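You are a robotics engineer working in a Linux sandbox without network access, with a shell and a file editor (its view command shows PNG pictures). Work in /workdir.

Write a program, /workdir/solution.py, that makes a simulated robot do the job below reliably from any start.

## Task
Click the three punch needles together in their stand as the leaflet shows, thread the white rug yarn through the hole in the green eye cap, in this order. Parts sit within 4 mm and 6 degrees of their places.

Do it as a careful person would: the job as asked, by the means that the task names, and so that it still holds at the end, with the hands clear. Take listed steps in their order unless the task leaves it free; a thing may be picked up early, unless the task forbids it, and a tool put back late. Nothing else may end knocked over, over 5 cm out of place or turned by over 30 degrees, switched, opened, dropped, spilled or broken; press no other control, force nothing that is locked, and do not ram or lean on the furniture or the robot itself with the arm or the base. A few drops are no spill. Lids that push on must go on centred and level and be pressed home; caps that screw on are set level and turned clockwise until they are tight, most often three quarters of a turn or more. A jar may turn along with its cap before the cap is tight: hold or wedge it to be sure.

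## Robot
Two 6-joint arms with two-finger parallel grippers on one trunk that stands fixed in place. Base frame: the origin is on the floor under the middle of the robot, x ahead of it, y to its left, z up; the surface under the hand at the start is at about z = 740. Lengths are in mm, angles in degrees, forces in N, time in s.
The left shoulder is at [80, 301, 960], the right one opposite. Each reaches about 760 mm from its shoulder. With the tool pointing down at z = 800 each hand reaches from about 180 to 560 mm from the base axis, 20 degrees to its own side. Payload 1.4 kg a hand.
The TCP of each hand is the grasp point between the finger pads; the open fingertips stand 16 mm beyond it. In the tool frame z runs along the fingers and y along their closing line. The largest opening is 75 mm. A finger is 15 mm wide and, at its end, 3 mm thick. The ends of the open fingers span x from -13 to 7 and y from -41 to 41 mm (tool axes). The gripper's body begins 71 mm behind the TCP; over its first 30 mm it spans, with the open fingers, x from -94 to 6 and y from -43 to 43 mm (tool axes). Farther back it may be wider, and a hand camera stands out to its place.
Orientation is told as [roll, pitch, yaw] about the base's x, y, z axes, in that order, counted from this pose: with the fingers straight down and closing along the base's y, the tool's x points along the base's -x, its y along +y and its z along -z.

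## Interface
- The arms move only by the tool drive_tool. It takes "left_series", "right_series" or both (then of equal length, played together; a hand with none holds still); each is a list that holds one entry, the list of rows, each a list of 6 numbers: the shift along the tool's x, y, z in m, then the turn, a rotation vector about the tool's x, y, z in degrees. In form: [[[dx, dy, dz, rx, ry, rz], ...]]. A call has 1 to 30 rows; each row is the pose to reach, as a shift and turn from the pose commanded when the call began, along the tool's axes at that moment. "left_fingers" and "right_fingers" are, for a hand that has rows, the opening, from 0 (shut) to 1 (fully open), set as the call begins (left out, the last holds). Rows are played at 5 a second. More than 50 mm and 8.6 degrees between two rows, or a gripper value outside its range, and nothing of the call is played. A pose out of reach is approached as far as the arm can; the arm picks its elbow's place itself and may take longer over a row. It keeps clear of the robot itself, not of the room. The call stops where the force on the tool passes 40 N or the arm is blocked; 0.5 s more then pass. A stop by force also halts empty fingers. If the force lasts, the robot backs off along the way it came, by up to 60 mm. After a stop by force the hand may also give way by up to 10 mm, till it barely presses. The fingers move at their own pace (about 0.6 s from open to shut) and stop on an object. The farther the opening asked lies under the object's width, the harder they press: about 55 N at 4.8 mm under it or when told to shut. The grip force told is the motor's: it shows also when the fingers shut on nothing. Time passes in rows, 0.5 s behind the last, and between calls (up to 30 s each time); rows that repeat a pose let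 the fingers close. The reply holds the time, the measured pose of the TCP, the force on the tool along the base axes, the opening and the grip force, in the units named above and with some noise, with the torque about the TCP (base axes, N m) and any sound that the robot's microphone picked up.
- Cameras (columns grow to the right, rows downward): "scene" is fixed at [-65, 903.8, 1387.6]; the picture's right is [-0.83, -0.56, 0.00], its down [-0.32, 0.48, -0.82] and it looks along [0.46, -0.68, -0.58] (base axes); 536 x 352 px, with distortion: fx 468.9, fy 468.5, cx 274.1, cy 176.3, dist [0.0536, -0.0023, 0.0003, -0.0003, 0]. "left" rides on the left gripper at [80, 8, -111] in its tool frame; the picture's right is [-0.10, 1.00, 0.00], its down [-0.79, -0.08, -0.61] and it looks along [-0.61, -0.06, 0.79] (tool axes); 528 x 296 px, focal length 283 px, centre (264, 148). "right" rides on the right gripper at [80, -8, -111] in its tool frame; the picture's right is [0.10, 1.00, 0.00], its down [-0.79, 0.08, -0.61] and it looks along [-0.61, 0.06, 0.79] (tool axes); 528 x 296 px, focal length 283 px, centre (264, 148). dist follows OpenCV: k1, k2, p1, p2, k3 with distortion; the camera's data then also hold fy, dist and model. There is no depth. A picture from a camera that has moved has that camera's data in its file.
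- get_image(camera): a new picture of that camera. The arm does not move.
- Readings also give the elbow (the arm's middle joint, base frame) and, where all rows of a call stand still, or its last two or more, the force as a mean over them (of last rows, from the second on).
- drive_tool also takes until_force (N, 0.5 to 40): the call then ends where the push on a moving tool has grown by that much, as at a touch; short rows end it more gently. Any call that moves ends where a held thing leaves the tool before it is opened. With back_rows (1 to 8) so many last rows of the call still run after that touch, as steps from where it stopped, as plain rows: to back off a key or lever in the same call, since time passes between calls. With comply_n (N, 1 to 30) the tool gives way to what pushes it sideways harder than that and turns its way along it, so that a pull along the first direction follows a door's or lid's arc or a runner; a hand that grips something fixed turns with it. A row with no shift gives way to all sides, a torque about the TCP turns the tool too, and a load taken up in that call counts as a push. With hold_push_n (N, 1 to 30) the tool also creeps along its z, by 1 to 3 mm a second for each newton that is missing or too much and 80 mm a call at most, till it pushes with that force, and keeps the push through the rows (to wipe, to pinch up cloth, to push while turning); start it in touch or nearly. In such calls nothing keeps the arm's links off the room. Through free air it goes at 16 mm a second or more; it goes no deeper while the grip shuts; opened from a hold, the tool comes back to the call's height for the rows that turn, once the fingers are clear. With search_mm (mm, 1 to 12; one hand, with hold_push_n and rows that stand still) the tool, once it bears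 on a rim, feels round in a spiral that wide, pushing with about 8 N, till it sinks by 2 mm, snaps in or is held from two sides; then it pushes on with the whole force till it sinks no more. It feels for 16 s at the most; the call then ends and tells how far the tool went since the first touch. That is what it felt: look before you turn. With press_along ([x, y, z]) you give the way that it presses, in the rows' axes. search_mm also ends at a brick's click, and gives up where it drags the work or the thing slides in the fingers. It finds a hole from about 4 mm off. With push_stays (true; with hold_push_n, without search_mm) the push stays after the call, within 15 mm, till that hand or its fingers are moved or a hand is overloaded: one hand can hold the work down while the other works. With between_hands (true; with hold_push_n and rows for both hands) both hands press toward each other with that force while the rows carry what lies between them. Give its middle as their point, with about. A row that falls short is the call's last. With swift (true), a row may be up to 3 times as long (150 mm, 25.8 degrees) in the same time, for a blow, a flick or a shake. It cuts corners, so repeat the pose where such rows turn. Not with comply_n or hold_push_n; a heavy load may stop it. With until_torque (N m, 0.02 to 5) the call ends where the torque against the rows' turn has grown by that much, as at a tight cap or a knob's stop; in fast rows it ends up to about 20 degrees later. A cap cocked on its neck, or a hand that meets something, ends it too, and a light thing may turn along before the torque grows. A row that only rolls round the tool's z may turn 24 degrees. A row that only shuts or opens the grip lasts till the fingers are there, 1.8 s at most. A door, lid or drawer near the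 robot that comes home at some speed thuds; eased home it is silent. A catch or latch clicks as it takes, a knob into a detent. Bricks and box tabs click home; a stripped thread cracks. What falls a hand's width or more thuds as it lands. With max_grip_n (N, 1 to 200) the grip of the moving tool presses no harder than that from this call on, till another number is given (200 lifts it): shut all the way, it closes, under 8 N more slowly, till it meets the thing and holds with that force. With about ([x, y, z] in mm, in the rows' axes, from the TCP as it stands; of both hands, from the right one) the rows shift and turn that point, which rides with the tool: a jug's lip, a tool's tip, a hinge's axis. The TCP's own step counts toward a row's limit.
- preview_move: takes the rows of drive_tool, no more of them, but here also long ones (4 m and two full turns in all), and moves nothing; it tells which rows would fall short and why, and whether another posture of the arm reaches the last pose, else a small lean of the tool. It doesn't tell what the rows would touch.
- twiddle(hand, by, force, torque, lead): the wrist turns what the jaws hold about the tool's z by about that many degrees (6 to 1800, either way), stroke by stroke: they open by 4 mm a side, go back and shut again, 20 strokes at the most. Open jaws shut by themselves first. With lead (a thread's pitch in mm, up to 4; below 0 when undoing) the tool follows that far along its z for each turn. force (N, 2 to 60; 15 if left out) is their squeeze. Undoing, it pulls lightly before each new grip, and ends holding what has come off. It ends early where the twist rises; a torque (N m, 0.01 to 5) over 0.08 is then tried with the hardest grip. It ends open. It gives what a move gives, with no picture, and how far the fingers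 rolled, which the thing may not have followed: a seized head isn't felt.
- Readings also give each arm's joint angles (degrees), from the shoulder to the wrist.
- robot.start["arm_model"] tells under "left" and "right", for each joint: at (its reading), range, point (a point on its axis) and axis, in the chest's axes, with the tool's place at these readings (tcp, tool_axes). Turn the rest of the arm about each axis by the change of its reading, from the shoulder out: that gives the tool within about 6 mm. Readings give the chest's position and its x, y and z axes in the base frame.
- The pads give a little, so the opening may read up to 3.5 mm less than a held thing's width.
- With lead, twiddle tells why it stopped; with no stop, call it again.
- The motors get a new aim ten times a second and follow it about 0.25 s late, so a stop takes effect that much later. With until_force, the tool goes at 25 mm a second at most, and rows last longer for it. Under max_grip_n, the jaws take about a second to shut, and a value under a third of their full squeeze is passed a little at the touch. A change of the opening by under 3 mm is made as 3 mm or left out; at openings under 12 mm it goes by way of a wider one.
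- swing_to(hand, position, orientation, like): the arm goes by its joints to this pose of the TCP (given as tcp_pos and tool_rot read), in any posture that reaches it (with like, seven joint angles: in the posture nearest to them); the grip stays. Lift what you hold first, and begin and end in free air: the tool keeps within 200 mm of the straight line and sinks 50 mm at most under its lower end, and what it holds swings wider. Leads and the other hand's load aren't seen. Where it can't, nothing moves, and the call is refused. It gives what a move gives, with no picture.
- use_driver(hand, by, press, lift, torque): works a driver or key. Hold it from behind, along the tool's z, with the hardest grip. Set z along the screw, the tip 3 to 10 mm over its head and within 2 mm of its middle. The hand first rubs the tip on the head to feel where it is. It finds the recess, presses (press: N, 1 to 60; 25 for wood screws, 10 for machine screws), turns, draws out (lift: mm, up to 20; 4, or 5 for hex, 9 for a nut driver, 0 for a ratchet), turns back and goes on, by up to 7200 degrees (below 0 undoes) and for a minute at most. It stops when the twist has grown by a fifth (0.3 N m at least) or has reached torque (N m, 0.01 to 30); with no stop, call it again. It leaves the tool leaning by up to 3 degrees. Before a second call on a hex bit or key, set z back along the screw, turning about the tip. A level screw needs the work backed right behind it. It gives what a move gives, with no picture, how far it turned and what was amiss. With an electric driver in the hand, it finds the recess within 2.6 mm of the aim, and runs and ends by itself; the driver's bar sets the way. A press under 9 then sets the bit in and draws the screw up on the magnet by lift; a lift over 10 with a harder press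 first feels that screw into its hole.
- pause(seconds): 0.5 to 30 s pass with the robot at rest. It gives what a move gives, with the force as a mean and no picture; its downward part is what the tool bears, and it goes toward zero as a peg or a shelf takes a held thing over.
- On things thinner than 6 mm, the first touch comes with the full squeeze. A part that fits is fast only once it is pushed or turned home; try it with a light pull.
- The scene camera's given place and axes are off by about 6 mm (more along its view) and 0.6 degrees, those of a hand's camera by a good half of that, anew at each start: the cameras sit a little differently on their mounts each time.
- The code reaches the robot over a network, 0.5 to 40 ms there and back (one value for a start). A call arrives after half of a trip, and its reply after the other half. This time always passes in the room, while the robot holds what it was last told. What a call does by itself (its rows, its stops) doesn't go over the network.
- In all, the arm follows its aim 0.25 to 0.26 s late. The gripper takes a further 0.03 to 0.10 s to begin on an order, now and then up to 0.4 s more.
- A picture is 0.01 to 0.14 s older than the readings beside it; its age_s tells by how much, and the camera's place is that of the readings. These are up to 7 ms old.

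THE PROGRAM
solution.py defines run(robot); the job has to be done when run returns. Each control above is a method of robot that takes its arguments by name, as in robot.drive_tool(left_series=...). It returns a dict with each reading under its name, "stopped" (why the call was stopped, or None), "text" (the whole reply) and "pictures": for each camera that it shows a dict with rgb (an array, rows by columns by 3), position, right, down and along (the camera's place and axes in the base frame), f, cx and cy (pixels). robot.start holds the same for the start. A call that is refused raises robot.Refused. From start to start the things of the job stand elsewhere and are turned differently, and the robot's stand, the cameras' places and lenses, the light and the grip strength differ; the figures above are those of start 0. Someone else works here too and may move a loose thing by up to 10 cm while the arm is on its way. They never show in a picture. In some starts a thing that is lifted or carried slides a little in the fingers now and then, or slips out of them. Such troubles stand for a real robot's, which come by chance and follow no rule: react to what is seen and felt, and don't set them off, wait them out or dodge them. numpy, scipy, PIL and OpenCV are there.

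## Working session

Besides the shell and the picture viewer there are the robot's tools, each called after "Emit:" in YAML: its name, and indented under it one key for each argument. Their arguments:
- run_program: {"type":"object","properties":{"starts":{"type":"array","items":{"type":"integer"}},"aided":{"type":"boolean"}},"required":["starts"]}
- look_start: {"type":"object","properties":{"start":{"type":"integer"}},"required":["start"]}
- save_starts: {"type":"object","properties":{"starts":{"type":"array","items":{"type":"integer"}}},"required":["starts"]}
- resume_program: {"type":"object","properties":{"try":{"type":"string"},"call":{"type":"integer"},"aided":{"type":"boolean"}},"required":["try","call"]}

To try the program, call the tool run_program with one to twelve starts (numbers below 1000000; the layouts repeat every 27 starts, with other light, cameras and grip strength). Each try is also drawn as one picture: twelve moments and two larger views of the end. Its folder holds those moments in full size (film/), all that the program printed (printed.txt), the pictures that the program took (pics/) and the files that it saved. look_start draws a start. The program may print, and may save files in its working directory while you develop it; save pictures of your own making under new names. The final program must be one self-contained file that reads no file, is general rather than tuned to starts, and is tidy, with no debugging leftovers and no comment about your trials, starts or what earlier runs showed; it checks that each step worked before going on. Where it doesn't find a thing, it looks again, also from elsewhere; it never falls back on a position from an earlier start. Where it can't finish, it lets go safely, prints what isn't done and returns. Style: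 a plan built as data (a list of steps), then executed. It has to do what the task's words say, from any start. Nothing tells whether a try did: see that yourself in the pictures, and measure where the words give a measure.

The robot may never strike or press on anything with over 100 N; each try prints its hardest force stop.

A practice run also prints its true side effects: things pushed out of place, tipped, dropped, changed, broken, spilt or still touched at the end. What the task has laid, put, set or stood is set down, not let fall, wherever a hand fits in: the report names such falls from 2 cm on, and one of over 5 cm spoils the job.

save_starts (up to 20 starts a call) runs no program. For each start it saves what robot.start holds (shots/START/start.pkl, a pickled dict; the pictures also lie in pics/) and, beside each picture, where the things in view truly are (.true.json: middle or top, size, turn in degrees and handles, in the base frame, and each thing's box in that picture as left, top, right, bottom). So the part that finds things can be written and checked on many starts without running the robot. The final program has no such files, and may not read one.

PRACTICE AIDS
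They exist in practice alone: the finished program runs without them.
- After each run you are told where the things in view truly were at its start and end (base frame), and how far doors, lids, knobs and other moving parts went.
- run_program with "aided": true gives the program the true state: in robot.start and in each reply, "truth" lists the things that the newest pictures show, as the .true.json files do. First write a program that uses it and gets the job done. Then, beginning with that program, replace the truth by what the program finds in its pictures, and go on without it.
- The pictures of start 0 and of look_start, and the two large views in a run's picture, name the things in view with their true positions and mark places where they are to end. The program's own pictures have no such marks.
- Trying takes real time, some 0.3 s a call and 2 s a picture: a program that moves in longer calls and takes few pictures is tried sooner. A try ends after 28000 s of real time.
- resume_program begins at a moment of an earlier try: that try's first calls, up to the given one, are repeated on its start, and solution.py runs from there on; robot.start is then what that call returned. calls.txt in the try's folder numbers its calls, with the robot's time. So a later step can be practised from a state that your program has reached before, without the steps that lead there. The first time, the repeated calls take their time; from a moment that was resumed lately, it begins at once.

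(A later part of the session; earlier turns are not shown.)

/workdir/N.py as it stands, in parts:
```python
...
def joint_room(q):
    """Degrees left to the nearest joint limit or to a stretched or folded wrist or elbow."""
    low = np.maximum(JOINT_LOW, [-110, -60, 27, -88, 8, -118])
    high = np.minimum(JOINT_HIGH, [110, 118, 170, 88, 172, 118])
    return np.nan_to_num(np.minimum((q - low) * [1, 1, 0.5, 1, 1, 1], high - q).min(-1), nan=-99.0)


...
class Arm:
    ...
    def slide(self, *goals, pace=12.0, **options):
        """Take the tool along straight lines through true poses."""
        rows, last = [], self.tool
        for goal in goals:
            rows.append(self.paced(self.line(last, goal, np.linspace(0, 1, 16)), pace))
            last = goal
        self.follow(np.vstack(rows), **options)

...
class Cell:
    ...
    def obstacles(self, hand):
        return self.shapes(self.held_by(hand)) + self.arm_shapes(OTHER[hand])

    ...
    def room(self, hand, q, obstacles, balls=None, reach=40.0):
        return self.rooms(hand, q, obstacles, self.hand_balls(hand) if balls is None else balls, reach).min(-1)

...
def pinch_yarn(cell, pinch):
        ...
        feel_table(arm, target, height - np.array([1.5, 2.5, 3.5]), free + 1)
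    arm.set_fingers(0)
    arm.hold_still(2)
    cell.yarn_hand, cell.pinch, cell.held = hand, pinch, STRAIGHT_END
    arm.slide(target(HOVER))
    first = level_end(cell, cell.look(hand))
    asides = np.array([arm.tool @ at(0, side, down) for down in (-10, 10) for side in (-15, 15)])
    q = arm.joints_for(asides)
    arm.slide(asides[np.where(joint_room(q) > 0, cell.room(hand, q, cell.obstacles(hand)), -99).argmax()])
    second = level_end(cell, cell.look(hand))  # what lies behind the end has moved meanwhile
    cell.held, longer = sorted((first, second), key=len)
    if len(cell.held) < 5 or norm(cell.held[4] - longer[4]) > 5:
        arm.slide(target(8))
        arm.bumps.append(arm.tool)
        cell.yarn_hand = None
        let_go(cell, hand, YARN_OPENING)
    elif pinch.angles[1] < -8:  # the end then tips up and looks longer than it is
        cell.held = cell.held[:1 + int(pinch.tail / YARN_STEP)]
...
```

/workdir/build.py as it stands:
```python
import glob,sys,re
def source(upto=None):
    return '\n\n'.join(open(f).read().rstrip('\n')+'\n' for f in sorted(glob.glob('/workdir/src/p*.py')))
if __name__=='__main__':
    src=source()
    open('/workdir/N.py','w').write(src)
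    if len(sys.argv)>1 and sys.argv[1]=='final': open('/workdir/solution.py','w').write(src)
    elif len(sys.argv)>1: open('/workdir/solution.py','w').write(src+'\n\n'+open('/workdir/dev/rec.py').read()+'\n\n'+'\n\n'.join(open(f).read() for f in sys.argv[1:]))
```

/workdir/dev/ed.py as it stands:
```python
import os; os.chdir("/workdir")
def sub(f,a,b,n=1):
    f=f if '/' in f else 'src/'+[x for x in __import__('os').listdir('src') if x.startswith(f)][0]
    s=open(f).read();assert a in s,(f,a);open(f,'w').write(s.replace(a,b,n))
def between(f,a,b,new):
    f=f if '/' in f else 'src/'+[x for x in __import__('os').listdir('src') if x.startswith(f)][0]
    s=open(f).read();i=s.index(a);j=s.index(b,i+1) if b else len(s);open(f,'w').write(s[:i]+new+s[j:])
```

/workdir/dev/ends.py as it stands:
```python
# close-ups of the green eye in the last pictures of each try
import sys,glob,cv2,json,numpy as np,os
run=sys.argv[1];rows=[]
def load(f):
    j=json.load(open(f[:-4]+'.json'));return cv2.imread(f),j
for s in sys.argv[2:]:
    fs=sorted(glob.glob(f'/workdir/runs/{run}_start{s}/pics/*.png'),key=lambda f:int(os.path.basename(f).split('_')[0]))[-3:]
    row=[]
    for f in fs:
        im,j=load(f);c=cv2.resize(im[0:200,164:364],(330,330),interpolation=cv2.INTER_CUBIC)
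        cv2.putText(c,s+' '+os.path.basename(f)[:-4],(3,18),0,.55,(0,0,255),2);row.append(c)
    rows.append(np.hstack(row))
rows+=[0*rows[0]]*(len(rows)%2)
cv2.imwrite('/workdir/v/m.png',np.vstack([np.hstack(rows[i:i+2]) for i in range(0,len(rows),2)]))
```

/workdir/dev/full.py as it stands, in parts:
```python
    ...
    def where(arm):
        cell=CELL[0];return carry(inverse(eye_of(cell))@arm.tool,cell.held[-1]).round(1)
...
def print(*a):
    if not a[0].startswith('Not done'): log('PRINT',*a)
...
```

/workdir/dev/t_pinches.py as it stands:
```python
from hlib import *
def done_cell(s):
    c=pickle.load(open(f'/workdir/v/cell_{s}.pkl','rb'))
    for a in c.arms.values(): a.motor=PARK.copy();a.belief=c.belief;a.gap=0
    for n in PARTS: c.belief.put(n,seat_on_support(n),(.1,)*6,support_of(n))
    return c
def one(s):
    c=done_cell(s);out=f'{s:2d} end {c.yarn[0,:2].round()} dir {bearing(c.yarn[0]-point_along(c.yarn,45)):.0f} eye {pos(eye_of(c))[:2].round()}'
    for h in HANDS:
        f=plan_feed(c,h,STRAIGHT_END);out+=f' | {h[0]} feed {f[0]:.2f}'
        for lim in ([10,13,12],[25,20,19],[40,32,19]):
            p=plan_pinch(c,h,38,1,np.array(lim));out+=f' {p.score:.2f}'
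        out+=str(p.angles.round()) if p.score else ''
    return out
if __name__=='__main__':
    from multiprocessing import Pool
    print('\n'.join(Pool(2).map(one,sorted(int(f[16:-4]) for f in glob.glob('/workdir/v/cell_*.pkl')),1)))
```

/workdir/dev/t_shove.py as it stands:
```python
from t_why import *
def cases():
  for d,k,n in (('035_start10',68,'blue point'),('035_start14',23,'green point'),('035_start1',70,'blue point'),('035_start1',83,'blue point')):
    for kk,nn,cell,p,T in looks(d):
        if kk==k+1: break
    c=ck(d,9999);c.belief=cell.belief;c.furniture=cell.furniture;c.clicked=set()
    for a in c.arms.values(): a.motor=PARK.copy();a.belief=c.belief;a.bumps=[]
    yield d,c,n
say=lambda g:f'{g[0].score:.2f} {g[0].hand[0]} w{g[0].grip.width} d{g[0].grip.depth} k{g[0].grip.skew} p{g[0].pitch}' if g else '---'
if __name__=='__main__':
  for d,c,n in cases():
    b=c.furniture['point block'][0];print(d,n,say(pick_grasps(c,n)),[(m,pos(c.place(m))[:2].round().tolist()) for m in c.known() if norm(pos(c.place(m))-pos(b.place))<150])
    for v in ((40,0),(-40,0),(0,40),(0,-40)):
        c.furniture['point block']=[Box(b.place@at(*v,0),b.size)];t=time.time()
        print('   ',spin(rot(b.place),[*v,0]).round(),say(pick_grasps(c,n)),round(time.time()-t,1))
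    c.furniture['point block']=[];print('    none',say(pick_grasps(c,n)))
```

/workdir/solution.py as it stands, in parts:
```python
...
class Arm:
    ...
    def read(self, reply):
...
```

```bash
cd /workdir; export OMP_NUM_THREADS=1 OPENBLAS_NUM_THREADS=1; cat > /tmp/fix21.py <<'EOF'
import sys
sys.path.insert(0,'/workdir/dev')
from ed import *
sub('pc', '''    arm.slide(asides[np.where(joint_room(q) > 0, cell.room(hand, q, cell.obstacles(hand)), -99).argmax()])
''', '''    arm.slide(asides[np.fmin(cell.room(hand, q, cell.obstacles(hand)), 4 * joint_room(q)).argmax()])
''')
EOF
python3 /tmp/fix21.py && python3 build.py && python3 build.py final && diff final_045.py solution.py; cat dev/smoke.py; grep -n "^def clearance" -A14 N.py
```

```text
3062,3063c3062,3064
<     arm.slide(max((arm.tool @ at(0, side, -10) for side in (-15, 15)),
<                   key=lambda tool: np.nan_to_num(cell.room(hand, arm.joints_for(tool), cell.obstacles(hand)), nan=-99)))
---
>     asides = np.array([arm.tool @ at(0, side, down) for down in (-10, 10) for side in (-15, 15)])
>     q = arm.joints_for(asides)
>     arm.slide(asides[np.fmin(cell.room(hand, q, cell.obstacles(hand)), 4 * joint_room(q)).argmax()])
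3109c3110
<     cell.yarn_hand, cell.yarn_fold = None, carry(place, FINGER_TIP.mean(0))
---
>     cell.yarn_hand, cell.yarn_fold, cell.yarn_map = None, carry(place, FINGER_TIP.mean(0)), YarnMap(cell)
3160c3161
<             cell.yarn, cell.yarn_map = None, YarnMap(cell)
---
>             cell.yarn = None
from t_pinches import *
import t_shove,N,copy
for k,n,c0,P,T in looks('037_start26'): break
def send(a,aims,**o):
    a.aim=aims[-1].copy();a.motor=a.aim-np.clip(a.aim-a.motor,-DEAD_BAND,DEAD_BAND);a.force=np.zeros(3);a.snaps+=1
    for k,v in o.items():
        if k.endswith('fingers'): a.gap=v*75 if v or a.grip is None else a.grip.width
def snap(c,h):
    p=copy.copy(P);p.camera=h;p.maps={};p.gap,p.postures=c.arms[h].gap,c.postures;c.situate(p);return p
def look(c,h,new_hold=False):
    p=snap(c,h);p.found={n:0 for n in c.known()};p.missed=[];return p
Arm.send=send;Cell.look=look
fy=N.find_yarn
N.find_yarn=lambda c:True;N.locate=lambda c,n:None;N.read_eye=lambda *a:True
le=N.level_end;N.level_end=lambda c,p:(le(c,p),STRAIGHT_END)[1];he=N.held_end;N.held_end=lambda c,p,e,m:(he(c,p,e,m),STRAIGHT_END)[1]
te=N.through_eye;CNT=[0]
def through(c,p):
    te(c,p);CNT[0]+=1;e=pos(eye_of(c));return [e+np.arange(0,36+30*(CNT[0]>1),2)[:,None]*c.threaded,e-np.arange(0,60,2)[:,None]*unit(c.threaded+UP)]
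N.through_eye=through
def prep(c):
    c.__dict__.update(block_home=pos(c.furniture["point block"][0].place),clicked=set(),yarn_hand=None,threaded=None,held=None,stand_misses=0,yarn_fold=None,extra_out=6.0,rng=np.random.default_rng(0))
    c.yarn_map=YarnMap(c)
    for a in c.arms.values(): a.aim=a.motor.copy();a.grip=None;a.bumps=[];a.slack=np.zeros(6);a.force=np.zeros(3);a.opening=a.gap;a.snaps=0
    return c
if __name__=='__main__':
    c=prep(done_cell(int(sys.argv[1])));t=time.time()
    take_yarn(c);print(c.pinch,time.time()-t)
    lay_yarn(c);print(c.yarn[0],time.time()-t)
    take_yarn(c);print(c.pinch,time.time()-t)
    feed_yarn(c);print(c.threaded,time.time()-t)
    draw_yarn(c);print(c.threaded,time.time()-t)
    check_yarn(c);recover(c)
    try: print(fy(c),time.time()-t);c.yarn_map.outermost(c)
    except Trouble as e: print(e)
336:def clearance(points, radii, obstacles, reach=60.0):
337-    """Distance of each ball to the obstacles, up to reach."""
338-    flat = points.reshape(-1, 3)
339-    room, sizes = np.full(len(flat), float(reach)), np.resize(radii, len(flat))
340-    squares = np.sum(flat**2, -1)
341-    for shape in obstacles:
342-        centre, size = shape.bounds()
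343-        near = squares - 2 * flat @ centre + centre @ centre < (size + reach + sizes) ** 2
344-        if near.any():
345-            room[near] = np.minimum(room[near], shape.distance(flat[near]) - sizes[near])
346-    return room.reshape(points.shape[:-1])
347-
348-
349-def body_room(hand, q, balls):
350-    """How far an arm with these balls at its hand stays from the robot's trunk and both its upper arms."""
```

```bash
cd /workdir/dev; export OMP_NUM_THREADS=1 OPENBLAS_NUM_THREADS=1; timeout 250 python3 smoke.py 4 2>&1 | tail -8; cd ..; python3 -c "import ast;ast.parse(open('solution.py').read())"; awk 'length>130' solution.py | wc -l; cp solution.py final_046.py; cp -r src src_c20
```

```text
Pinch(hand='right', out=np.float64(44.5), side=1, angles=array([ 0.96, -1.03,  0.34]), score=np.float64(0.9940427961445719), leash=np.float64(458.84999999999997), tail=np.float64(36.0)) 4.224797487258911
[353.79  -8.07 741.5 ] 6.817774057388306
Pinch(hand='left', out=np.float64(44.5), side=1, angles=array([-2.54, -3.67,  0.34]), score=np.float64(0.9660152207016368), leash=np.float64(458.84999999999997), tail=np.float64(36.0)) 11.251857042312622
[-0.98 -0.21  0.  ] 25.755176544189453
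[-0.98 -0.21  0.  ] 40.254703521728516
True 59.78846049308777
0
```

Emit:
run_program:
  starts: [201,202,203,204,205,206,207,208,209,210,211,212]
  aided: false

```text
start 201: the program ran to its end; ended at 1437 s after 856 calls; force stops 0; side effects: none; picture: runs/046_start201/film.png
truly, at the start (base frame, mm): needle stand middle [456.0, 236.0, 763.0], turned -87.0 degrees; red needle point middle [327.0, 576.0, 752.0], turned -3.0 degrees; blue needle point middle [345.0, 595.0, 748.0], turned 87.0 degrees; green needle point middle [574.0, 233.0, 748.0], turned 15.0 degrees; red needle handle middle [537.0, 96.0, 753.0], turned -177.0 degrees; red eye cap middle [341.0, 381.0, 753.0], turned 115.0 degrees; blue needle handle middle [391.0, 71.0, 753.0], turned 42.0 degrees; blue eye cap middle [254.0, 166.0, 753.0], turned -17.0 degrees; green needle handle middle [377.0, 145.0, 753.0], turned 54.0 degrees; green eye cap middle [585.0, 168.0, 753.0], turned 75.0 degrees; white rug yarn middle [545.0, -72.0, 742.0]; handle rest middle [452.0, 5.0, 750.0], turned -87.0 degrees; point block middle [481.0, 455.0, 760.0], turned -90.0 degrees
truly, at the end (base frame, mm): needle stand middle [456.0, 236.0, 763.0], turned -87.0 degrees; red needle handle middle [461.0, 311.0, 845.0], turned 122.0 degrees; red eye cap middle [461.0, 311.0, 896.0], turned 93.0 degrees; blue needle handle middle [465.0, 236.0, 845.0], turned -108.0 degrees; green needle handle middle [468.0, 161.0, 845.0], turned -109.0 degrees; green eye cap middle [468.0, 161.0, 896.0], turned 94.0 degrees; white rug yarn middle [528.0, 82.0, 783.0]; point block middle [481.0, 455.0, 760.0], turned -90.0 degrees
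Could not look the table over: the stand is not to be found

start 202: the program ran to its end; ended at 1547 s after 897 calls; force stops 0; side effects: none; picture: runs/046_start202/film.png
truly, at the start (base frame, mm): needle stand middle [489.0, 185.0, 763.0], turned -18.0 degrees; red needle point middle [606.0, 441.0, 748.0], turned 143.0 degrees; blue needle point middle [434.0, 386.0, 748.0], turned 107.0 degrees; green needle point middle [491.0, 568.0, 748.0], turned 140.0 degrees; red needle handle middle [364.0, -13.0, 753.0], turned -176.0 degrees; red eye cap middle [349.0, 422.0, 753.0], turned -62.0 degrees; blue needle handle middle [393.0, 27.0, 753.0], turned 157.0 degrees; blue eye cap middle [614.0, 340.0, 753.0], turned 156.0 degrees; green needle handle middle [437.0, -98.0, 753.0], turned 160.0 degrees; green eye cap middle [406.0, 567.0, 753.0], turned 113.0 degrees; white rug yarn middle [561.0, -117.0, 742.0]; handle rest middle [487.0, -48.0, 750.0], turned -80.0 degrees; point block middle [495.0, 426.0, 760.0], turned -100.0 degrees; rug wool skein middle [654.0, -151.0, 775.0], turned -92.0 degrees
truly, at the end (base frame, mm): needle stand middle [489.0, 185.0, 763.0], turned -18.0 degrees; red needle handle middle [420.0, 216.0, 845.0], turned 111.0 degrees; red eye cap middle [420.0, 216.0, 896.0], turned -19.0 degrees; blue needle handle middle [492.0, 193.0, 845.0], turned 83.0 degrees; blue eye cap middle [492.0, 193.0, 896.0], turned 161.0 degrees; green needle handle middle [563.0, 170.0, 845.0], turned 84.0 degrees; green eye cap middle [563.0, 170.0, 896.0], turned -18.0 degrees; white rug yarn middle [583.0, 75.0, 784.0]; point block middle [495.0, 426.0, 760.0], turned -100.0 degrees

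start 203: the program ran to its end; ended at 1618 s after 963 calls; force stops 0; side effects: none; picture: runs/046_start203/film.png
truly, at the start (base frame, mm): needle stand middle [517.0, 127.0, 763.0], turned 1.0 degrees; red needle point middle [686.0, 212.0, 748.0], turned -144.0 degrees; blue needle point middle [450.0, 301.0, 748.0], turned 145.0 degrees; green needle point middle [721.0, 421.0, 748.0], turned 136.0 degrees; red needle handle middle [397.0, 50.0, 753.0], turned 65.0 degrees; red eye cap middle [605.0, 25.0, 753.0], turned -16.0 degrees; blue needle handle middle [424.0, -255.0, 753.0], turned 21.0 degrees; blue eye cap middle [424.0, 234.0, 753.0], turned -21.0 degrees; green needle handle middle [412.0, -199.0, 753.0], turned -145.0 degrees; green eye cap middle [504.0, 549.0, 753.0], turned 44.0 degrees; white rug yarn middle [667.0, -137.0, 756.0]; handle rest middle [495.0, -133.0, 750.0], turned -98.0 degrees; point block middle [581.0, 355.0, 760.0], turned -90.0 degrees
truly, at the end (base frame, mm): needle stand middle [517.0, 127.0, 763.0], turned 1.0 degrees; red needle point middle [442.0, 135.0, 784.0], turned -145.0 degrees; blue needle point middle [517.0, 135.0, 782.0], turned 108.0 degrees; green needle point middle [593.0, 137.0, 781.0], turned 81.0 degrees; red needle handle middle [442.0, 135.0, 845.0], turned -152.0 degrees; red eye cap middle [442.0, 135.0, 896.0], turned -1.0 degrees; blue needle handle middle [517.0, 135.0, 845.0], turned -149.0 degrees; blue eye cap middle [517.0, 135.0, 896.0], turned 1.0 degrees; green needle handle middle [593.0, 137.0, 845.0], turned -166.0 degrees; green eye cap middle [593.0, 137.0, 896.0], turned -3.0 degrees; white rug yarn middle [676.0, 1.0, 798.0]

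start 204: the program ran to its end; ended at 1730 s after 1016 calls; force stops 0; side effects: none; picture: runs/046_start204/film.png
truly, at the start (base frame, mm): needle stand middle [546.0, 180.0, 763.0], turned -90.0 degrees; red needle point middle [628.0, 142.0, 748.0], turned -71.0 degrees; blue needle point middle [429.0, 278.0, 748.0], turned 29.0 degrees; green needle point middle [489.0, 380.0, 748.0], turned 50.0 degrees; red needle handle middle [406.0, 74.0, 753.0], turned -179.0 degrees; red eye cap middle [516.0, 464.0, 753.0], turned -171.0 degrees; blue needle handle middle [665.0, 316.0, 753.0], turned 37.0 degrees; blue eye cap middle [442.0, 315.0, 753.0], turned 172.0 degrees; green needle handle middle [633.0, 77.0, 753.0], turned -150.0 degrees; green eye cap middle [426.0, 130.0, 753.0], turned 170.0 degrees; white rug yarn middle [692.0, -179.0, 742.0]; handle rest middle [531.0, -50.0, 750.0], turned -90.0 degrees; point block middle [581.0, 405.0, 760.0], turned -90.0 degrees
truly, at the end (base frame, mm): needle stand middle [546.0, 180.0, 763.0], turned -90.0 degrees; red needle handle middle [554.0, 255.0, 845.0], turned 90.0 degrees; red eye cap middle [554.0, 255.0, 896.0], turned 92.0 degrees; blue needle handle middle [554.0, 180.0, 845.0], turned 150.0 degrees; blue eye cap middle [554.0, 180.0, 896.0], turned 91.0 degrees; green needle handle middle [554.0, 105.0, 845.0], turned 107.0 degrees; green eye cap middle [554.0, 105.0, 896.0], turned 90.0 degrees; white rug yarn middle [604.0, 5.0, 784.0]
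Could not put the blue point in its place: the fingers did not shut on the blue point

start 205: the program ran to its end; ended at 1458 s after 864 calls; force stops 0; side effects: none; picture: runs/046_start205/film.png
truly, at the start (base frame, mm): needle stand middle [494.0, 86.0, 763.0], turned -84.0 degrees; red needle point middle [350.0, 238.0, 748.0], turned 110.0 degrees; blue needle point middle [452.0, 345.0, 748.0], turned -146.0 degrees; green needle point middle [448.0, 241.0, 748.0], turned 134.0 degrees; red needle handle middle [452.0, -236.0, 759.0], turned 177.0 degrees; red eye cap middle [655.0, 38.0, 753.0], turned 109.0 degrees; blue needle handle middle [451.0, -122.0, 759.0], turned 156.0 degrees; blue eye cap middle [417.0, 415.0, 753.0], turned 31.0 degrees; green needle handle middle [368.0, 153.0, 753.0], turned 127.0 degrees; green eye cap middle [712.0, 451.0, 753.0], turned -7.0 degrees; white rug yarn middle [579.0, -307.0, 755.0]; handle rest middle [501.0, -158.0, 750.0], turned -96.0 degrees; point block middle [531.0, 305.0, 760.0], turned -90.0 degrees
truly, at the end (base frame, mm): needle stand middle [494.0, 86.0, 763.0], turned -84.0 degrees; red needle handle middle [494.0, 162.0, 845.0], turned -143.0 degrees; red eye cap middle [494.0, 162.0, 896.0], turned 96.0 degrees; blue needle handle middle [502.0, 86.0, 845.0], turned -137.0 degrees; blue eye cap middle [502.0, 86.0, 896.0], turned -85.0 degrees; green needle handle middle [509.0, 11.0, 845.0], turned 150.0 degrees; green eye cap middle [509.0, 11.0, 896.0], turned -84.0 degrees; white rug yarn middle [590.0, -131.0, 795.0]; point block middle [531.0, 305.0, 760.0], turned -90.0 degrees

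start 206: the program ran to its end; ended at 1615 s after 946 calls; force stops 0; side effects: none; picture: runs/046_start206/film.png
truly, at the start (base frame, mm): needle stand middle [496.0, 130.0, 763.0], turned -90.0 degrees; red needle point middle [369.0, 186.0, 748.0], turned 17.0 degrees; blue needle point middle [382.0, 289.0, 748.0], turned -19.0 degrees; green needle point middle [457.0, 485.0, 748.0], turned 36.0 degrees; red needle handle middle [607.0, 122.0, 753.0], turned -102.0 degrees; red eye cap middle [616.0, 251.0, 753.0], turned -177.0 degrees; blue needle handle middle [391.0, -137.0, 753.0], turned -116.0 degrees; blue eye cap middle [574.0, 213.0, 753.0], turned 98.0 degrees; green needle handle middle [604.0, -10.0, 753.0], turned 14.0 degrees; green eye cap middle [430.0, 421.0, 753.0], turned -131.0 degrees; white rug yarn middle [573.0, -184.0, 742.0]; handle rest middle [481.0, -100.0, 750.0], turned -90.0 degrees; point block middle [531.0, 355.0, 760.0], turned -90.0 degrees; rug wool skein middle [659.0, -185.0, 775.0], turned -104.0 degrees
truly, at the end (base frame, mm): needle stand middle [496.0, 130.0, 763.0], turned -90.0 degrees; red needle handle middle [505.0, 205.0, 845.0], turned 143.0 degrees; red eye cap middle [505.0, 205.0, 896.0], turned -91.0 degrees; blue needle handle middle [504.0, 130.0, 845.0], turned -160.0 degrees; blue eye cap middle [504.0, 130.0, 896.0], turned 90.0 degrees; green needle handle middle [504.0, 55.0, 845.0], turned 168.0 degrees; green eye cap middle [504.0, 55.0, 896.0], turned 91.0 degrees; white rug yarn middle [548.0, -30.0, 783.0]; point block middle [531.0, 355.0, 760.0], turned -90.0 degrees

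start 207: the program ran to its end; ended at 1448 s after 878 calls; force stops 0; side effects: none; picture: runs/046_start207/film.png
truly, at the start (base frame, mm): needle stand middle [496.0, 230.0, 763.0], turned -90.0 degrees; red needle point middle [487.0, 520.0, 748.0], turned -148.0 degrees; blue needle point middle [420.0, 160.0, 748.0], turned -84.0 degrees; green needle point middle [311.0, 526.0, 748.0], turned 117.0 degrees; red needle handle middle [380.0, 212.0, 753.0], turned -79.0 degrees; red eye cap middle [592.0, 484.0, 753.0], turned 109.0 degrees; blue needle handle middle [405.0, 5.0, 753.0], turned -62.0 degrees; blue eye cap middle [261.0, 232.0, 753.0], turned -23.0 degrees; green needle handle middle [600.0, 129.0, 753.0], turned 140.0 degrees; green eye cap middle [358.0, 295.0, 753.0], turned 3.0 degrees; white rug yarn middle [583.0, -57.0, 744.0]; handle rest middle [488.0, -17.0, 750.0], turned -78.0 degrees; point block middle [531.0, 455.0, 760.0], turned -90.0 degrees; rug wool skein middle [629.0, -71.0, 777.0], turned -104.0 degrees
truly, at the end (base frame, mm): needle stand middle [496.0, 230.0, 763.0], turned -90.0 degrees; red needle point middle [504.0, 305.0, 784.0], turned -141.0 degrees; blue needle point middle [504.0, 230.0, 782.0], turned 92.0 degrees; red needle handle middle [504.0, 305.0, 845.0], turned 79.0 degrees; red eye cap middle [504.0, 305.0, 896.0], turned 90.0 degrees; blue needle handle middle [504.0, 230.0, 845.0], turned 164.0 degrees; blue eye cap middle [504.0, 230.0, 896.0], turned 90.0 degrees; green needle handle middle [505.0, 155.0, 845.0], turned 122.0 degrees; green eye cap middle [505.0, 155.0, 896.0], turned 88.0 degrees; white rug yarn middle [567.0, 76.0, 785.0]; point block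 middle [531.0, 455.0, 760.0], turned -90.0 degrees

start 208: the program ran to its end; ended at 2215 s after 1222 calls; force stops 0; side effects: none; picture: runs/046_start208/film.png
truly, at the start (base frame, mm): needle stand middle [446.0, 230.0, 763.0], turned -90.0 degrees; red needle point middle [309.0, 388.0, 748.0], turned -97.0 degrees; blue needle point middle [375.0, 431.0, 748.0], turned -12.0 degrees; green needle point middle [431.0, 619.0, 748.0], turned 68.0 degrees; red needle handle middle [330.0, 245.0, 753.0], turned 110.0 degrees; red eye cap middle [357.0, 342.0, 753.0], turned -70.0 degrees; blue needle handle middle [329.0, 136.0, 753.0], turned 150.0 degrees; blue eye cap middle [591.0, 492.0, 753.0], turned -167.0 degrees; green needle handle middle [537.0, 119.0, 753.0], turned 37.0 degrees; green eye cap middle [560.0, 312.0, 753.0], turned 67.0 degrees; white rug yarn middle [539.0, -85.0, 742.0]; handle rest middle [431.0, 0.0, 750.0], turned -90.0 degrees; point block middle [481.0, 455.0, 760.0], turned -90.0 degrees; rug wool skein middle [648.0, -67.0, 775.0], turned -128.0 degrees; needle leaflet middle [722.0, 265.0, 873.0], turned -89.0 degrees
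truly, at the end (base frame, mm): needle stand middle [446.0, 230.0, 763.0], turned -90.0 degrees; red needle handle middle [454.0, 305.0, 845.0], turned 78.0 degrees; red eye cap middle [454.0, 305.0, 896.0], turned -89.0 degrees; blue needle handle middle [454.0, 230.0, 845.0], turned -179.0 degrees; blue eye cap middle [454.0, 230.0, 896.0], turned 90.0 degrees; green needle handle middle [454.0, 155.0, 845.0], turned -157.0 degrees; green eye cap middle [454.0, 155.0, 896.0], turned 90.0 degrees; white rug yarn middle [520.0, 111.0, 792.0]; point block middle [481.0, 455.0, 760.0], turned -90.0 degrees
Could not look the table over: the stand is not to be found
Could not push the yarn into the green eye: the yarn does not go into the eye
Could not push the yarn into the green eye: the yarn does not go into the eye

start 209: the program ran to its end; ended at 1648 s after 1021 calls; force stops 0; side effects: none; picture: runs/046_start209/film.png
truly, at the start (base frame, mm): needle stand middle [398.0, 307.0, 763.0], turned 17.0 degrees; red needle point middle [497.0, 487.0, 765.0], turned -90.0 degrees; blue needle point middle [571.0, 163.0, 748.0], turned 157.0 degrees; green needle point middle [392.0, 567.0, 748.0], turned -107.0 degrees; red needle handle middle [502.0, 118.0, 758.0], turned 10.0 degrees; red eye cap middle [613.0, 435.0, 753.0], turned 131.0 degrees; blue needle handle middle [401.0, -64.0, 753.0], turned -56.0 degrees; blue eye cap middle [416.0, 500.0, 753.0], turned -141.0 degrees; green needle handle middle [408.0, 69.0, 759.0], turned 121.0 degrees; green eye cap middle [681.0, 152.0, 753.0], turned 117.0 degrees; white rug yarn middle [588.0, -42.0, 744.0]; handle rest middle [474.0, 23.0, 750.0], turned -92.0 degrees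; point block middle [531.0, 505.0, 760.0], turned -90.0 degrees; rug wool skein middle [623.0, -24.0, 777.0], turned -141.0 degrees
truly, at the end (base frame, mm): needle stand middle [398.0, 307.0, 763.0], turned 17.0 degrees; red needle handle middle [323.0, 293.0, 845.0], turned 10.0 degrees; red eye cap middle [323.0, 293.0, 896.0], turned -162.0 degrees; blue needle handle middle [396.0, 314.0, 845.0], turned 107.0 degrees; blue eye cap middle [396.0, 314.0, 896.0], turned -164.0 degrees; green needle handle middle [467.0, 336.0, 845.0], turned -83.0 degrees; green eye cap middle [467.0, 336.0, 896.0], turned -162.0 degrees; white rug yarn middle [554.0, 202.0, 784.0]; point block middle [531.0, 505.0, 760.0], turned -90.0 degrees
Could not put the green point in its place: the green point does not go on

start 210: the program ran to its end; ended at 1549 s after 921 calls; force stops 0; side effects: none; picture: runs/046_start210/film.png
truly, at the start (base frame, mm): needle stand middle [506.0, 77.0, 763.0], turned -87.0 degrees; red needle point middle [566.0, 406.0, 748.0], turned 2.0 degrees; blue needle point middle [474.0, 267.0, 748.0], turned -11.0 degrees; green needle point middle [451.0, 224.0, 748.0], turned -87.0 degrees; red needle handle middle [432.0, 0.0, 753.0], turned 146.0 degrees; red eye cap middle [371.0, 255.0, 753.0], turned -127.0 degrees; blue needle handle middle [370.0, -189.0, 759.0], turned -157.0 degrees; blue eye cap middle [335.0, -6.0, 753.0], turned -101.0 degrees; green needle handle middle [372.0, -272.0, 753.0], turned 140.0 degrees; green eye cap middle [607.0, -1.0, 753.0], turned 158.0 degrees; white rug yarn middle [568.0, -219.0, 742.0]; handle rest middle [414.0, -151.0, 750.0], turned -88.0 degrees; rug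 wool skein middle [662.0, -187.0, 775.0], turned -53.0 degrees; point block middle [531.0, 305.0, 760.0], turned -90.0 degrees
truly, at the end (base frame, mm): needle stand middle [506.0, 77.0, 763.0], turned -87.0 degrees; blue needle handle middle [514.0, 78.0, 845.0], turned -147.0 degrees; blue eye cap middle [514.0, 78.0, 896.0], turned -87.0 degrees; green needle handle middle [519.0, 2.0, 845.0], turned 163.0 degrees; green eye cap middle [519.0, 2.0, 896.0], turned 93.0 degrees; white rug yarn middle [537.0, -79.0, 784.0]
Could not put the red point in its place: the red point is not where it should be

start 211: the program ran to its end; ended at 1516 s after 930 calls; force stops 0; side effects: none; picture: runs/046_start211/film.png
truly, at the start (base frame, mm): needle stand middle [469.0, 236.0, 763.0], turned -90.0 degrees; red needle point middle [293.0, 511.0, 748.0], turned 108.0 degrees; blue needle point middle [572.0, 268.0, 748.0], turned 138.0 degrees; green needle point middle [424.0, 506.0, 748.0], turned 16.0 degrees; red needle handle middle [370.0, 111.0, 753.0], turned 79.0 degrees; red eye cap middle [491.0, 596.0, 753.0], turned 179.0 degrees; blue needle handle middle [322.0, 263.0, 753.0], turned 171.0 degrees; blue eye cap middle [584.0, 307.0, 753.0], turned 81.0 degrees; green needle handle middle [552.0, 92.0, 753.0], turned -142.0 degrees; green eye cap middle [327.0, 450.0, 753.0], turned -33.0 degrees; white rug yarn middle [551.0, -116.0, 742.0]; handle rest middle [431.0, 0.0, 750.0], turned -90.0 degrees; point block middle [481.0, 455.0, 760.0], turned -90.0 degrees; rug wool skein middle [646.0, -143.0, 775.0], turned -88.0 degrees
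truly, at the end (base frame, mm): needle stand middle [469.0, 236.0, 763.0], turned -90.0 degrees; red needle handle middle [476.0, 311.0, 845.0], turned 154.0 degrees; red eye cap middle [476.0, 311.0, 896.0], turned 91.0 degrees; blue needle handle middle [477.0, 237.0, 845.0], turned 152.0 degrees; blue eye cap middle [477.0, 237.0, 896.0], turned 89.0 degrees; green needle handle middle [477.0, 161.0, 845.0], turned -157.0 degrees; green eye cap middle [477.0, 161.0, 896.0], turned -90.0 degrees; white rug yarn middle [515.0, 61.0, 783.0]; point block middle [482.0, 455.0, 760.0], turned -90.0 degrees
Could not look the table over: the stand is not to be found
Could not put the green point in its place: the green point does not sit in the fingers as it did

start 212: the program ran to its end; ended at 1385 s after 777 calls; force stops 0; side effects: none; picture: runs/046_start212/film.png
truly, at the start (base frame, mm): needle stand middle [461.0, 169.0, 763.0], turned -179.0 degrees; red needle point middle [707.0, 236.0, 748.0], turned -49.0 degrees; blue needle point middle [433.0, 384.0, 748.0], turned -106.0 degrees; green needle point middle [559.0, 271.0, 748.0], turned -9.0 degrees; red needle handle middle [410.0, 26.0, 759.0], turned 161.0 degrees; red eye cap middle [517.0, 484.0, 753.0], turned -145.0 degrees; blue needle handle middle [639.0, 307.0, 753.0], turned 80.0 degrees; blue eye cap middle [649.0, 604.0, 753.0], turned 5.0 degrees; green needle handle middle [420.0, 306.0, 753.0], turned 177.0 degrees; green eye cap middle [637.0, 97.0, 753.0], turned -104.0 degrees; white rug yarn middle [622.0, -133.0, 743.0]; handle rest middle [462.0, 5.0, 750.0], turned -122.0 degrees; point block middle [581.0, 455.0, 760.0], turned -90.0 degrees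; rug wool skein middle [648.0, -60.0, 777.0], turned -24.0 degrees
truly, at the end (base frame, mm): needle stand middle [461.0, 169.0, 763.0], turned -179.0 degrees; red needle point middle [536.0, 162.0, 784.0], turned -73.0 degrees; blue needle point middle [461.0, 161.0, 782.0], turned 147.0 degrees; green needle point middle [386.0, 161.0, 781.0], turned 141.0 degrees; red needle handle middle [536.0, 162.0, 845.0], turned -149.0 degrees; red eye cap middle [536.0, 162.0, 896.0], turned -179.0 degrees; blue needle handle middle [461.0, 161.0, 845.0], turned -120.0 degrees; blue eye cap middle [461.0, 161.0, 896.0], turned 0.0 degrees; green needle handle middle [386.0, 161.0, 845.0], turned 51.0 degrees; green eye cap middle [386.0, 161.0, 896.0], turned 179.0 degrees; white rug yarn middle [524.0, 62.0, 790.0]
```

```bash
cd /workdir; export OMP_NUM_THREADS=1 OPENBLAS_NUM_THREADS=1; timeout 280 python3 dev/ends.py 046 201 202 203 204 205 206 && cp v/m.png v/e046a.png; timeout 280 python3 dev/ends.py 046 207 208 209 210 211 212 && cp v/m.png v/e046b.png; ls runs/046_start201/film; python3 -c "
from PIL import Image
print(Image.open('v/e046a.png').size, Image.open('runs/046_start201/film.png').size)"
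```

```text
00_0s.png
01_48s.png
02_93s.png
03_146s.png
04_239s.png
05_336s.png
06_469s.png
07_658s.png
08_909s.png
09_1067s.png
10_1256s.png
11_1437s.png
(1980, 990) (1280, 1000)
```

View /workdir/v/e046a.png

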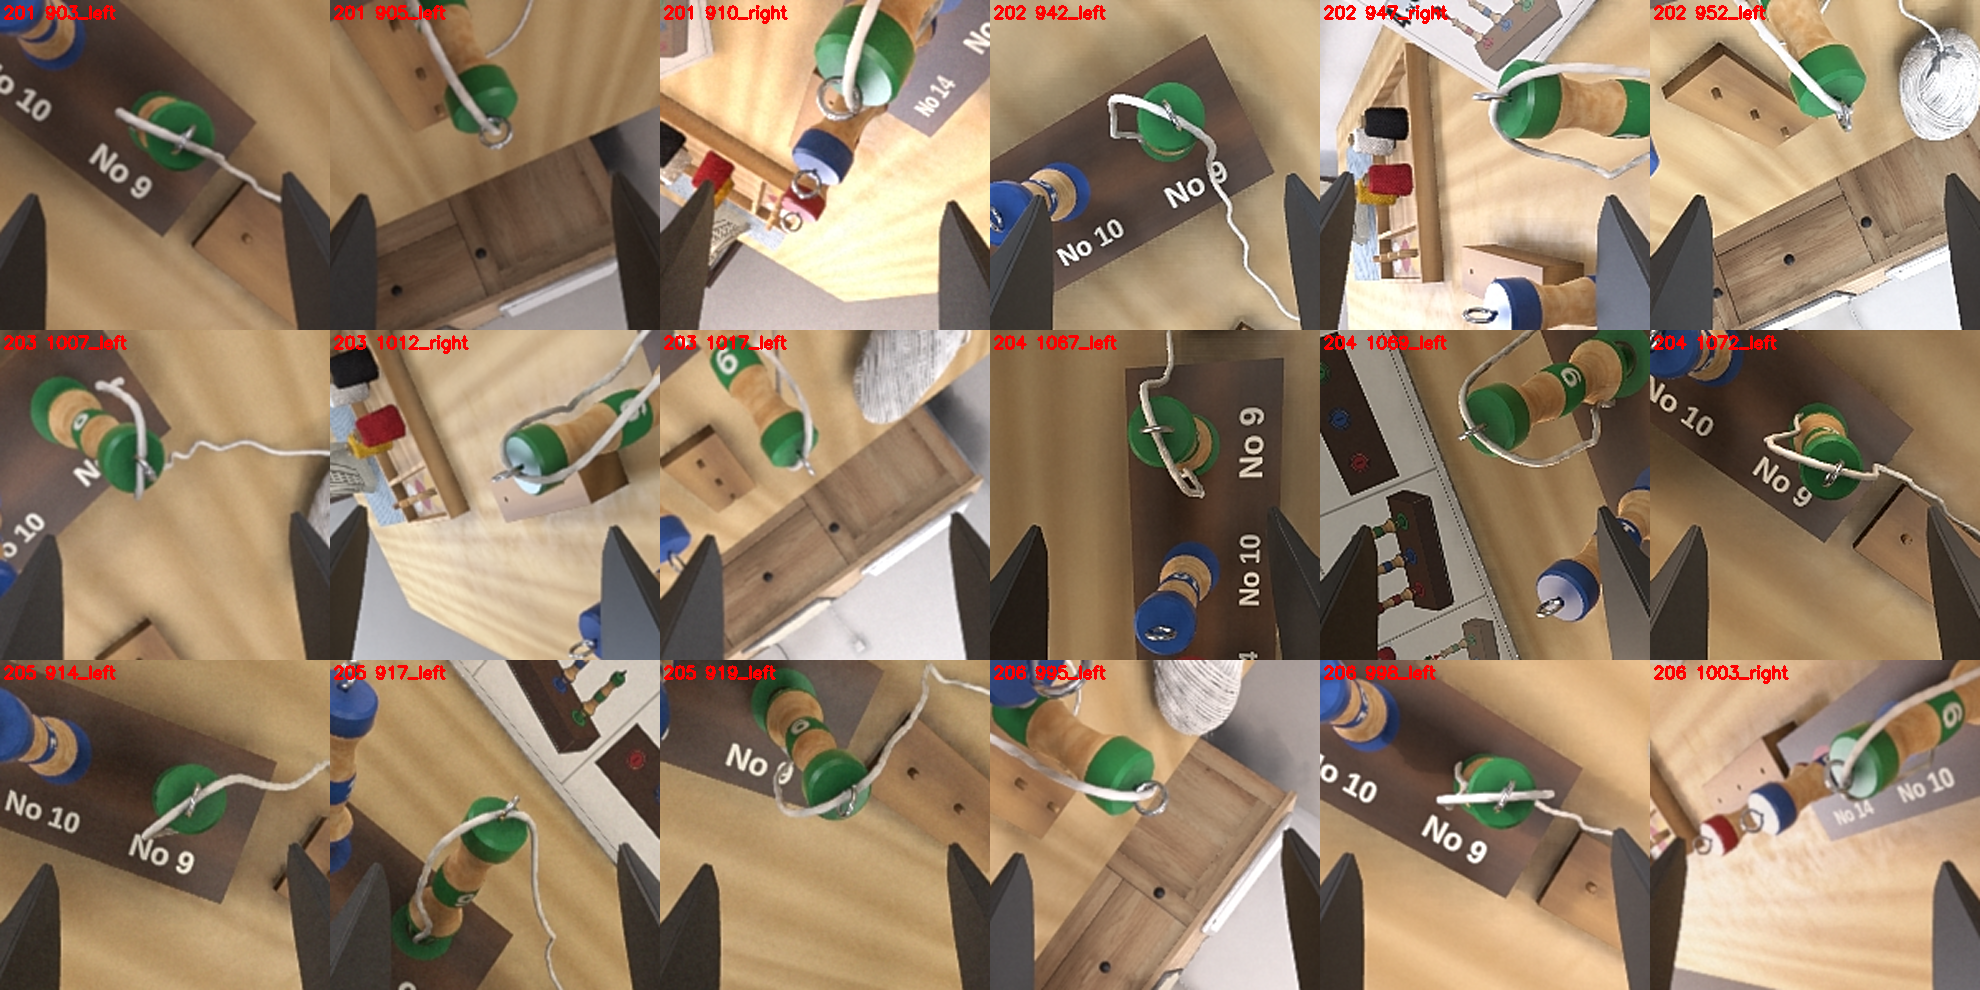

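View /workdir/v/e046b.png

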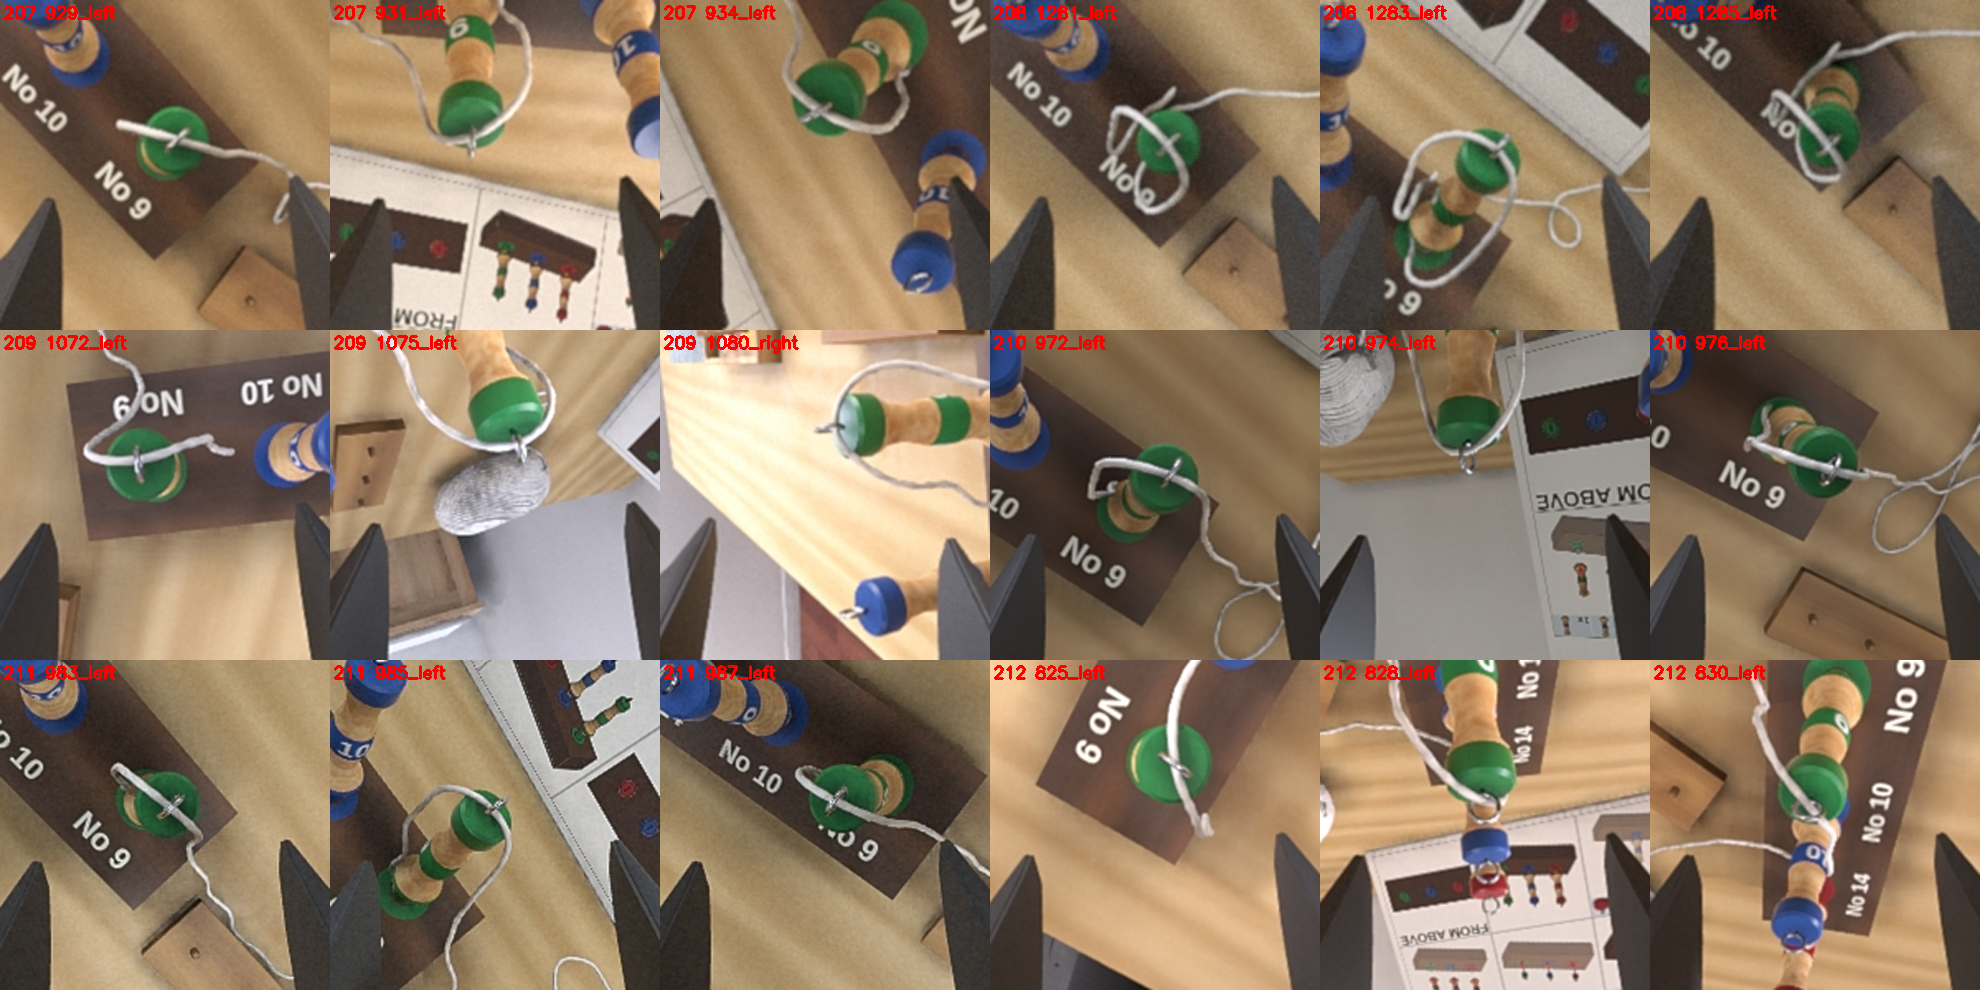

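```bash
cd /workdir; cat > /tmp/fl.py <<'EOF'
import sys, glob
from PIL import Image, ImageDraw
def sheet(starts, out):
    W,H=480,300
    im=Image.new('RGB',(W*4,H*3))
    for i,s in enumerate(starts):
        fs=sorted(glob.glob(f'runs/046_start{s}/film/*.png'))
        for j,f in enumerate((fs[0],fs[-1])):
            a=Image.open(f).convert('RGB').resize((W,H),Image.LANCZOS)
            ImageDraw.Draw(a).text((4,4),f'{s} {"start" if j==0 else "end"}',fill=(255,0,0))
            im.paste(a,((i%2*2+j)*W,(i//2)*H))
    im.save(out)
sheet(range(201,207),'v/f046a.png'); sheet(range(207,213),'v/f046b.png')
EOF
python3 /tmp/fl.py; cat dev/near.py
```

```text
# the last pictures of a try that look at a point from close by
import sys,glob,cv2,json,numpy as np,os
def pics(d): return sorted(glob.glob(f'/workdir/runs/{d}/pics/*.png'),key=lambda f:int(os.path.basename(f).split('_')[0]))
def near(d,P,n=4):
    out=[]
    for f in pics(d)[::-1]:
        j=json.load(open(f[:-4]+'.json'));v=np.array(P)-j['position'];z=v@j['along']
        u=np.array([v@j['right'],v@j['down']])/z*j['f']+[j['cx'],j['cy']]
        if 0<z<260 and abs(u[0]-264)<60 and 30<u[1]<130:
            c=cv2.resize(cv2.imread(f)[0:200,164:364],(400,400),interpolation=cv2.INTER_CUBIC);cv2.putText(c,os.path.basename(f)[:-4],(3,18),0,.55,(0,0,255),2);out.append(c)
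        if len(out)==n: break
    return np.hstack(out)
if __name__=='__main__':
    a=near('045_start189',[517,96,909])
    fs=sorted(glob.glob('/workdir/runs/045_start191/film/*.png'));ims=[cv2.imread(f) for f in (fs[0],fs[7],fs[8],fs[-1])];print(ims[0].shape)
    h,w=ims[0].shape[:2];b=np.hstack([cv2.resize(im[int(.27*h):int(.77*h),int(.36*w):int(.36*w)+int(.5*h)],(400,400),interpolation=cv2.INTER_CUBIC) for im in ims])
    cv2.imwrite('/workdir/v/m.png',np.vstack([a,b]))
```

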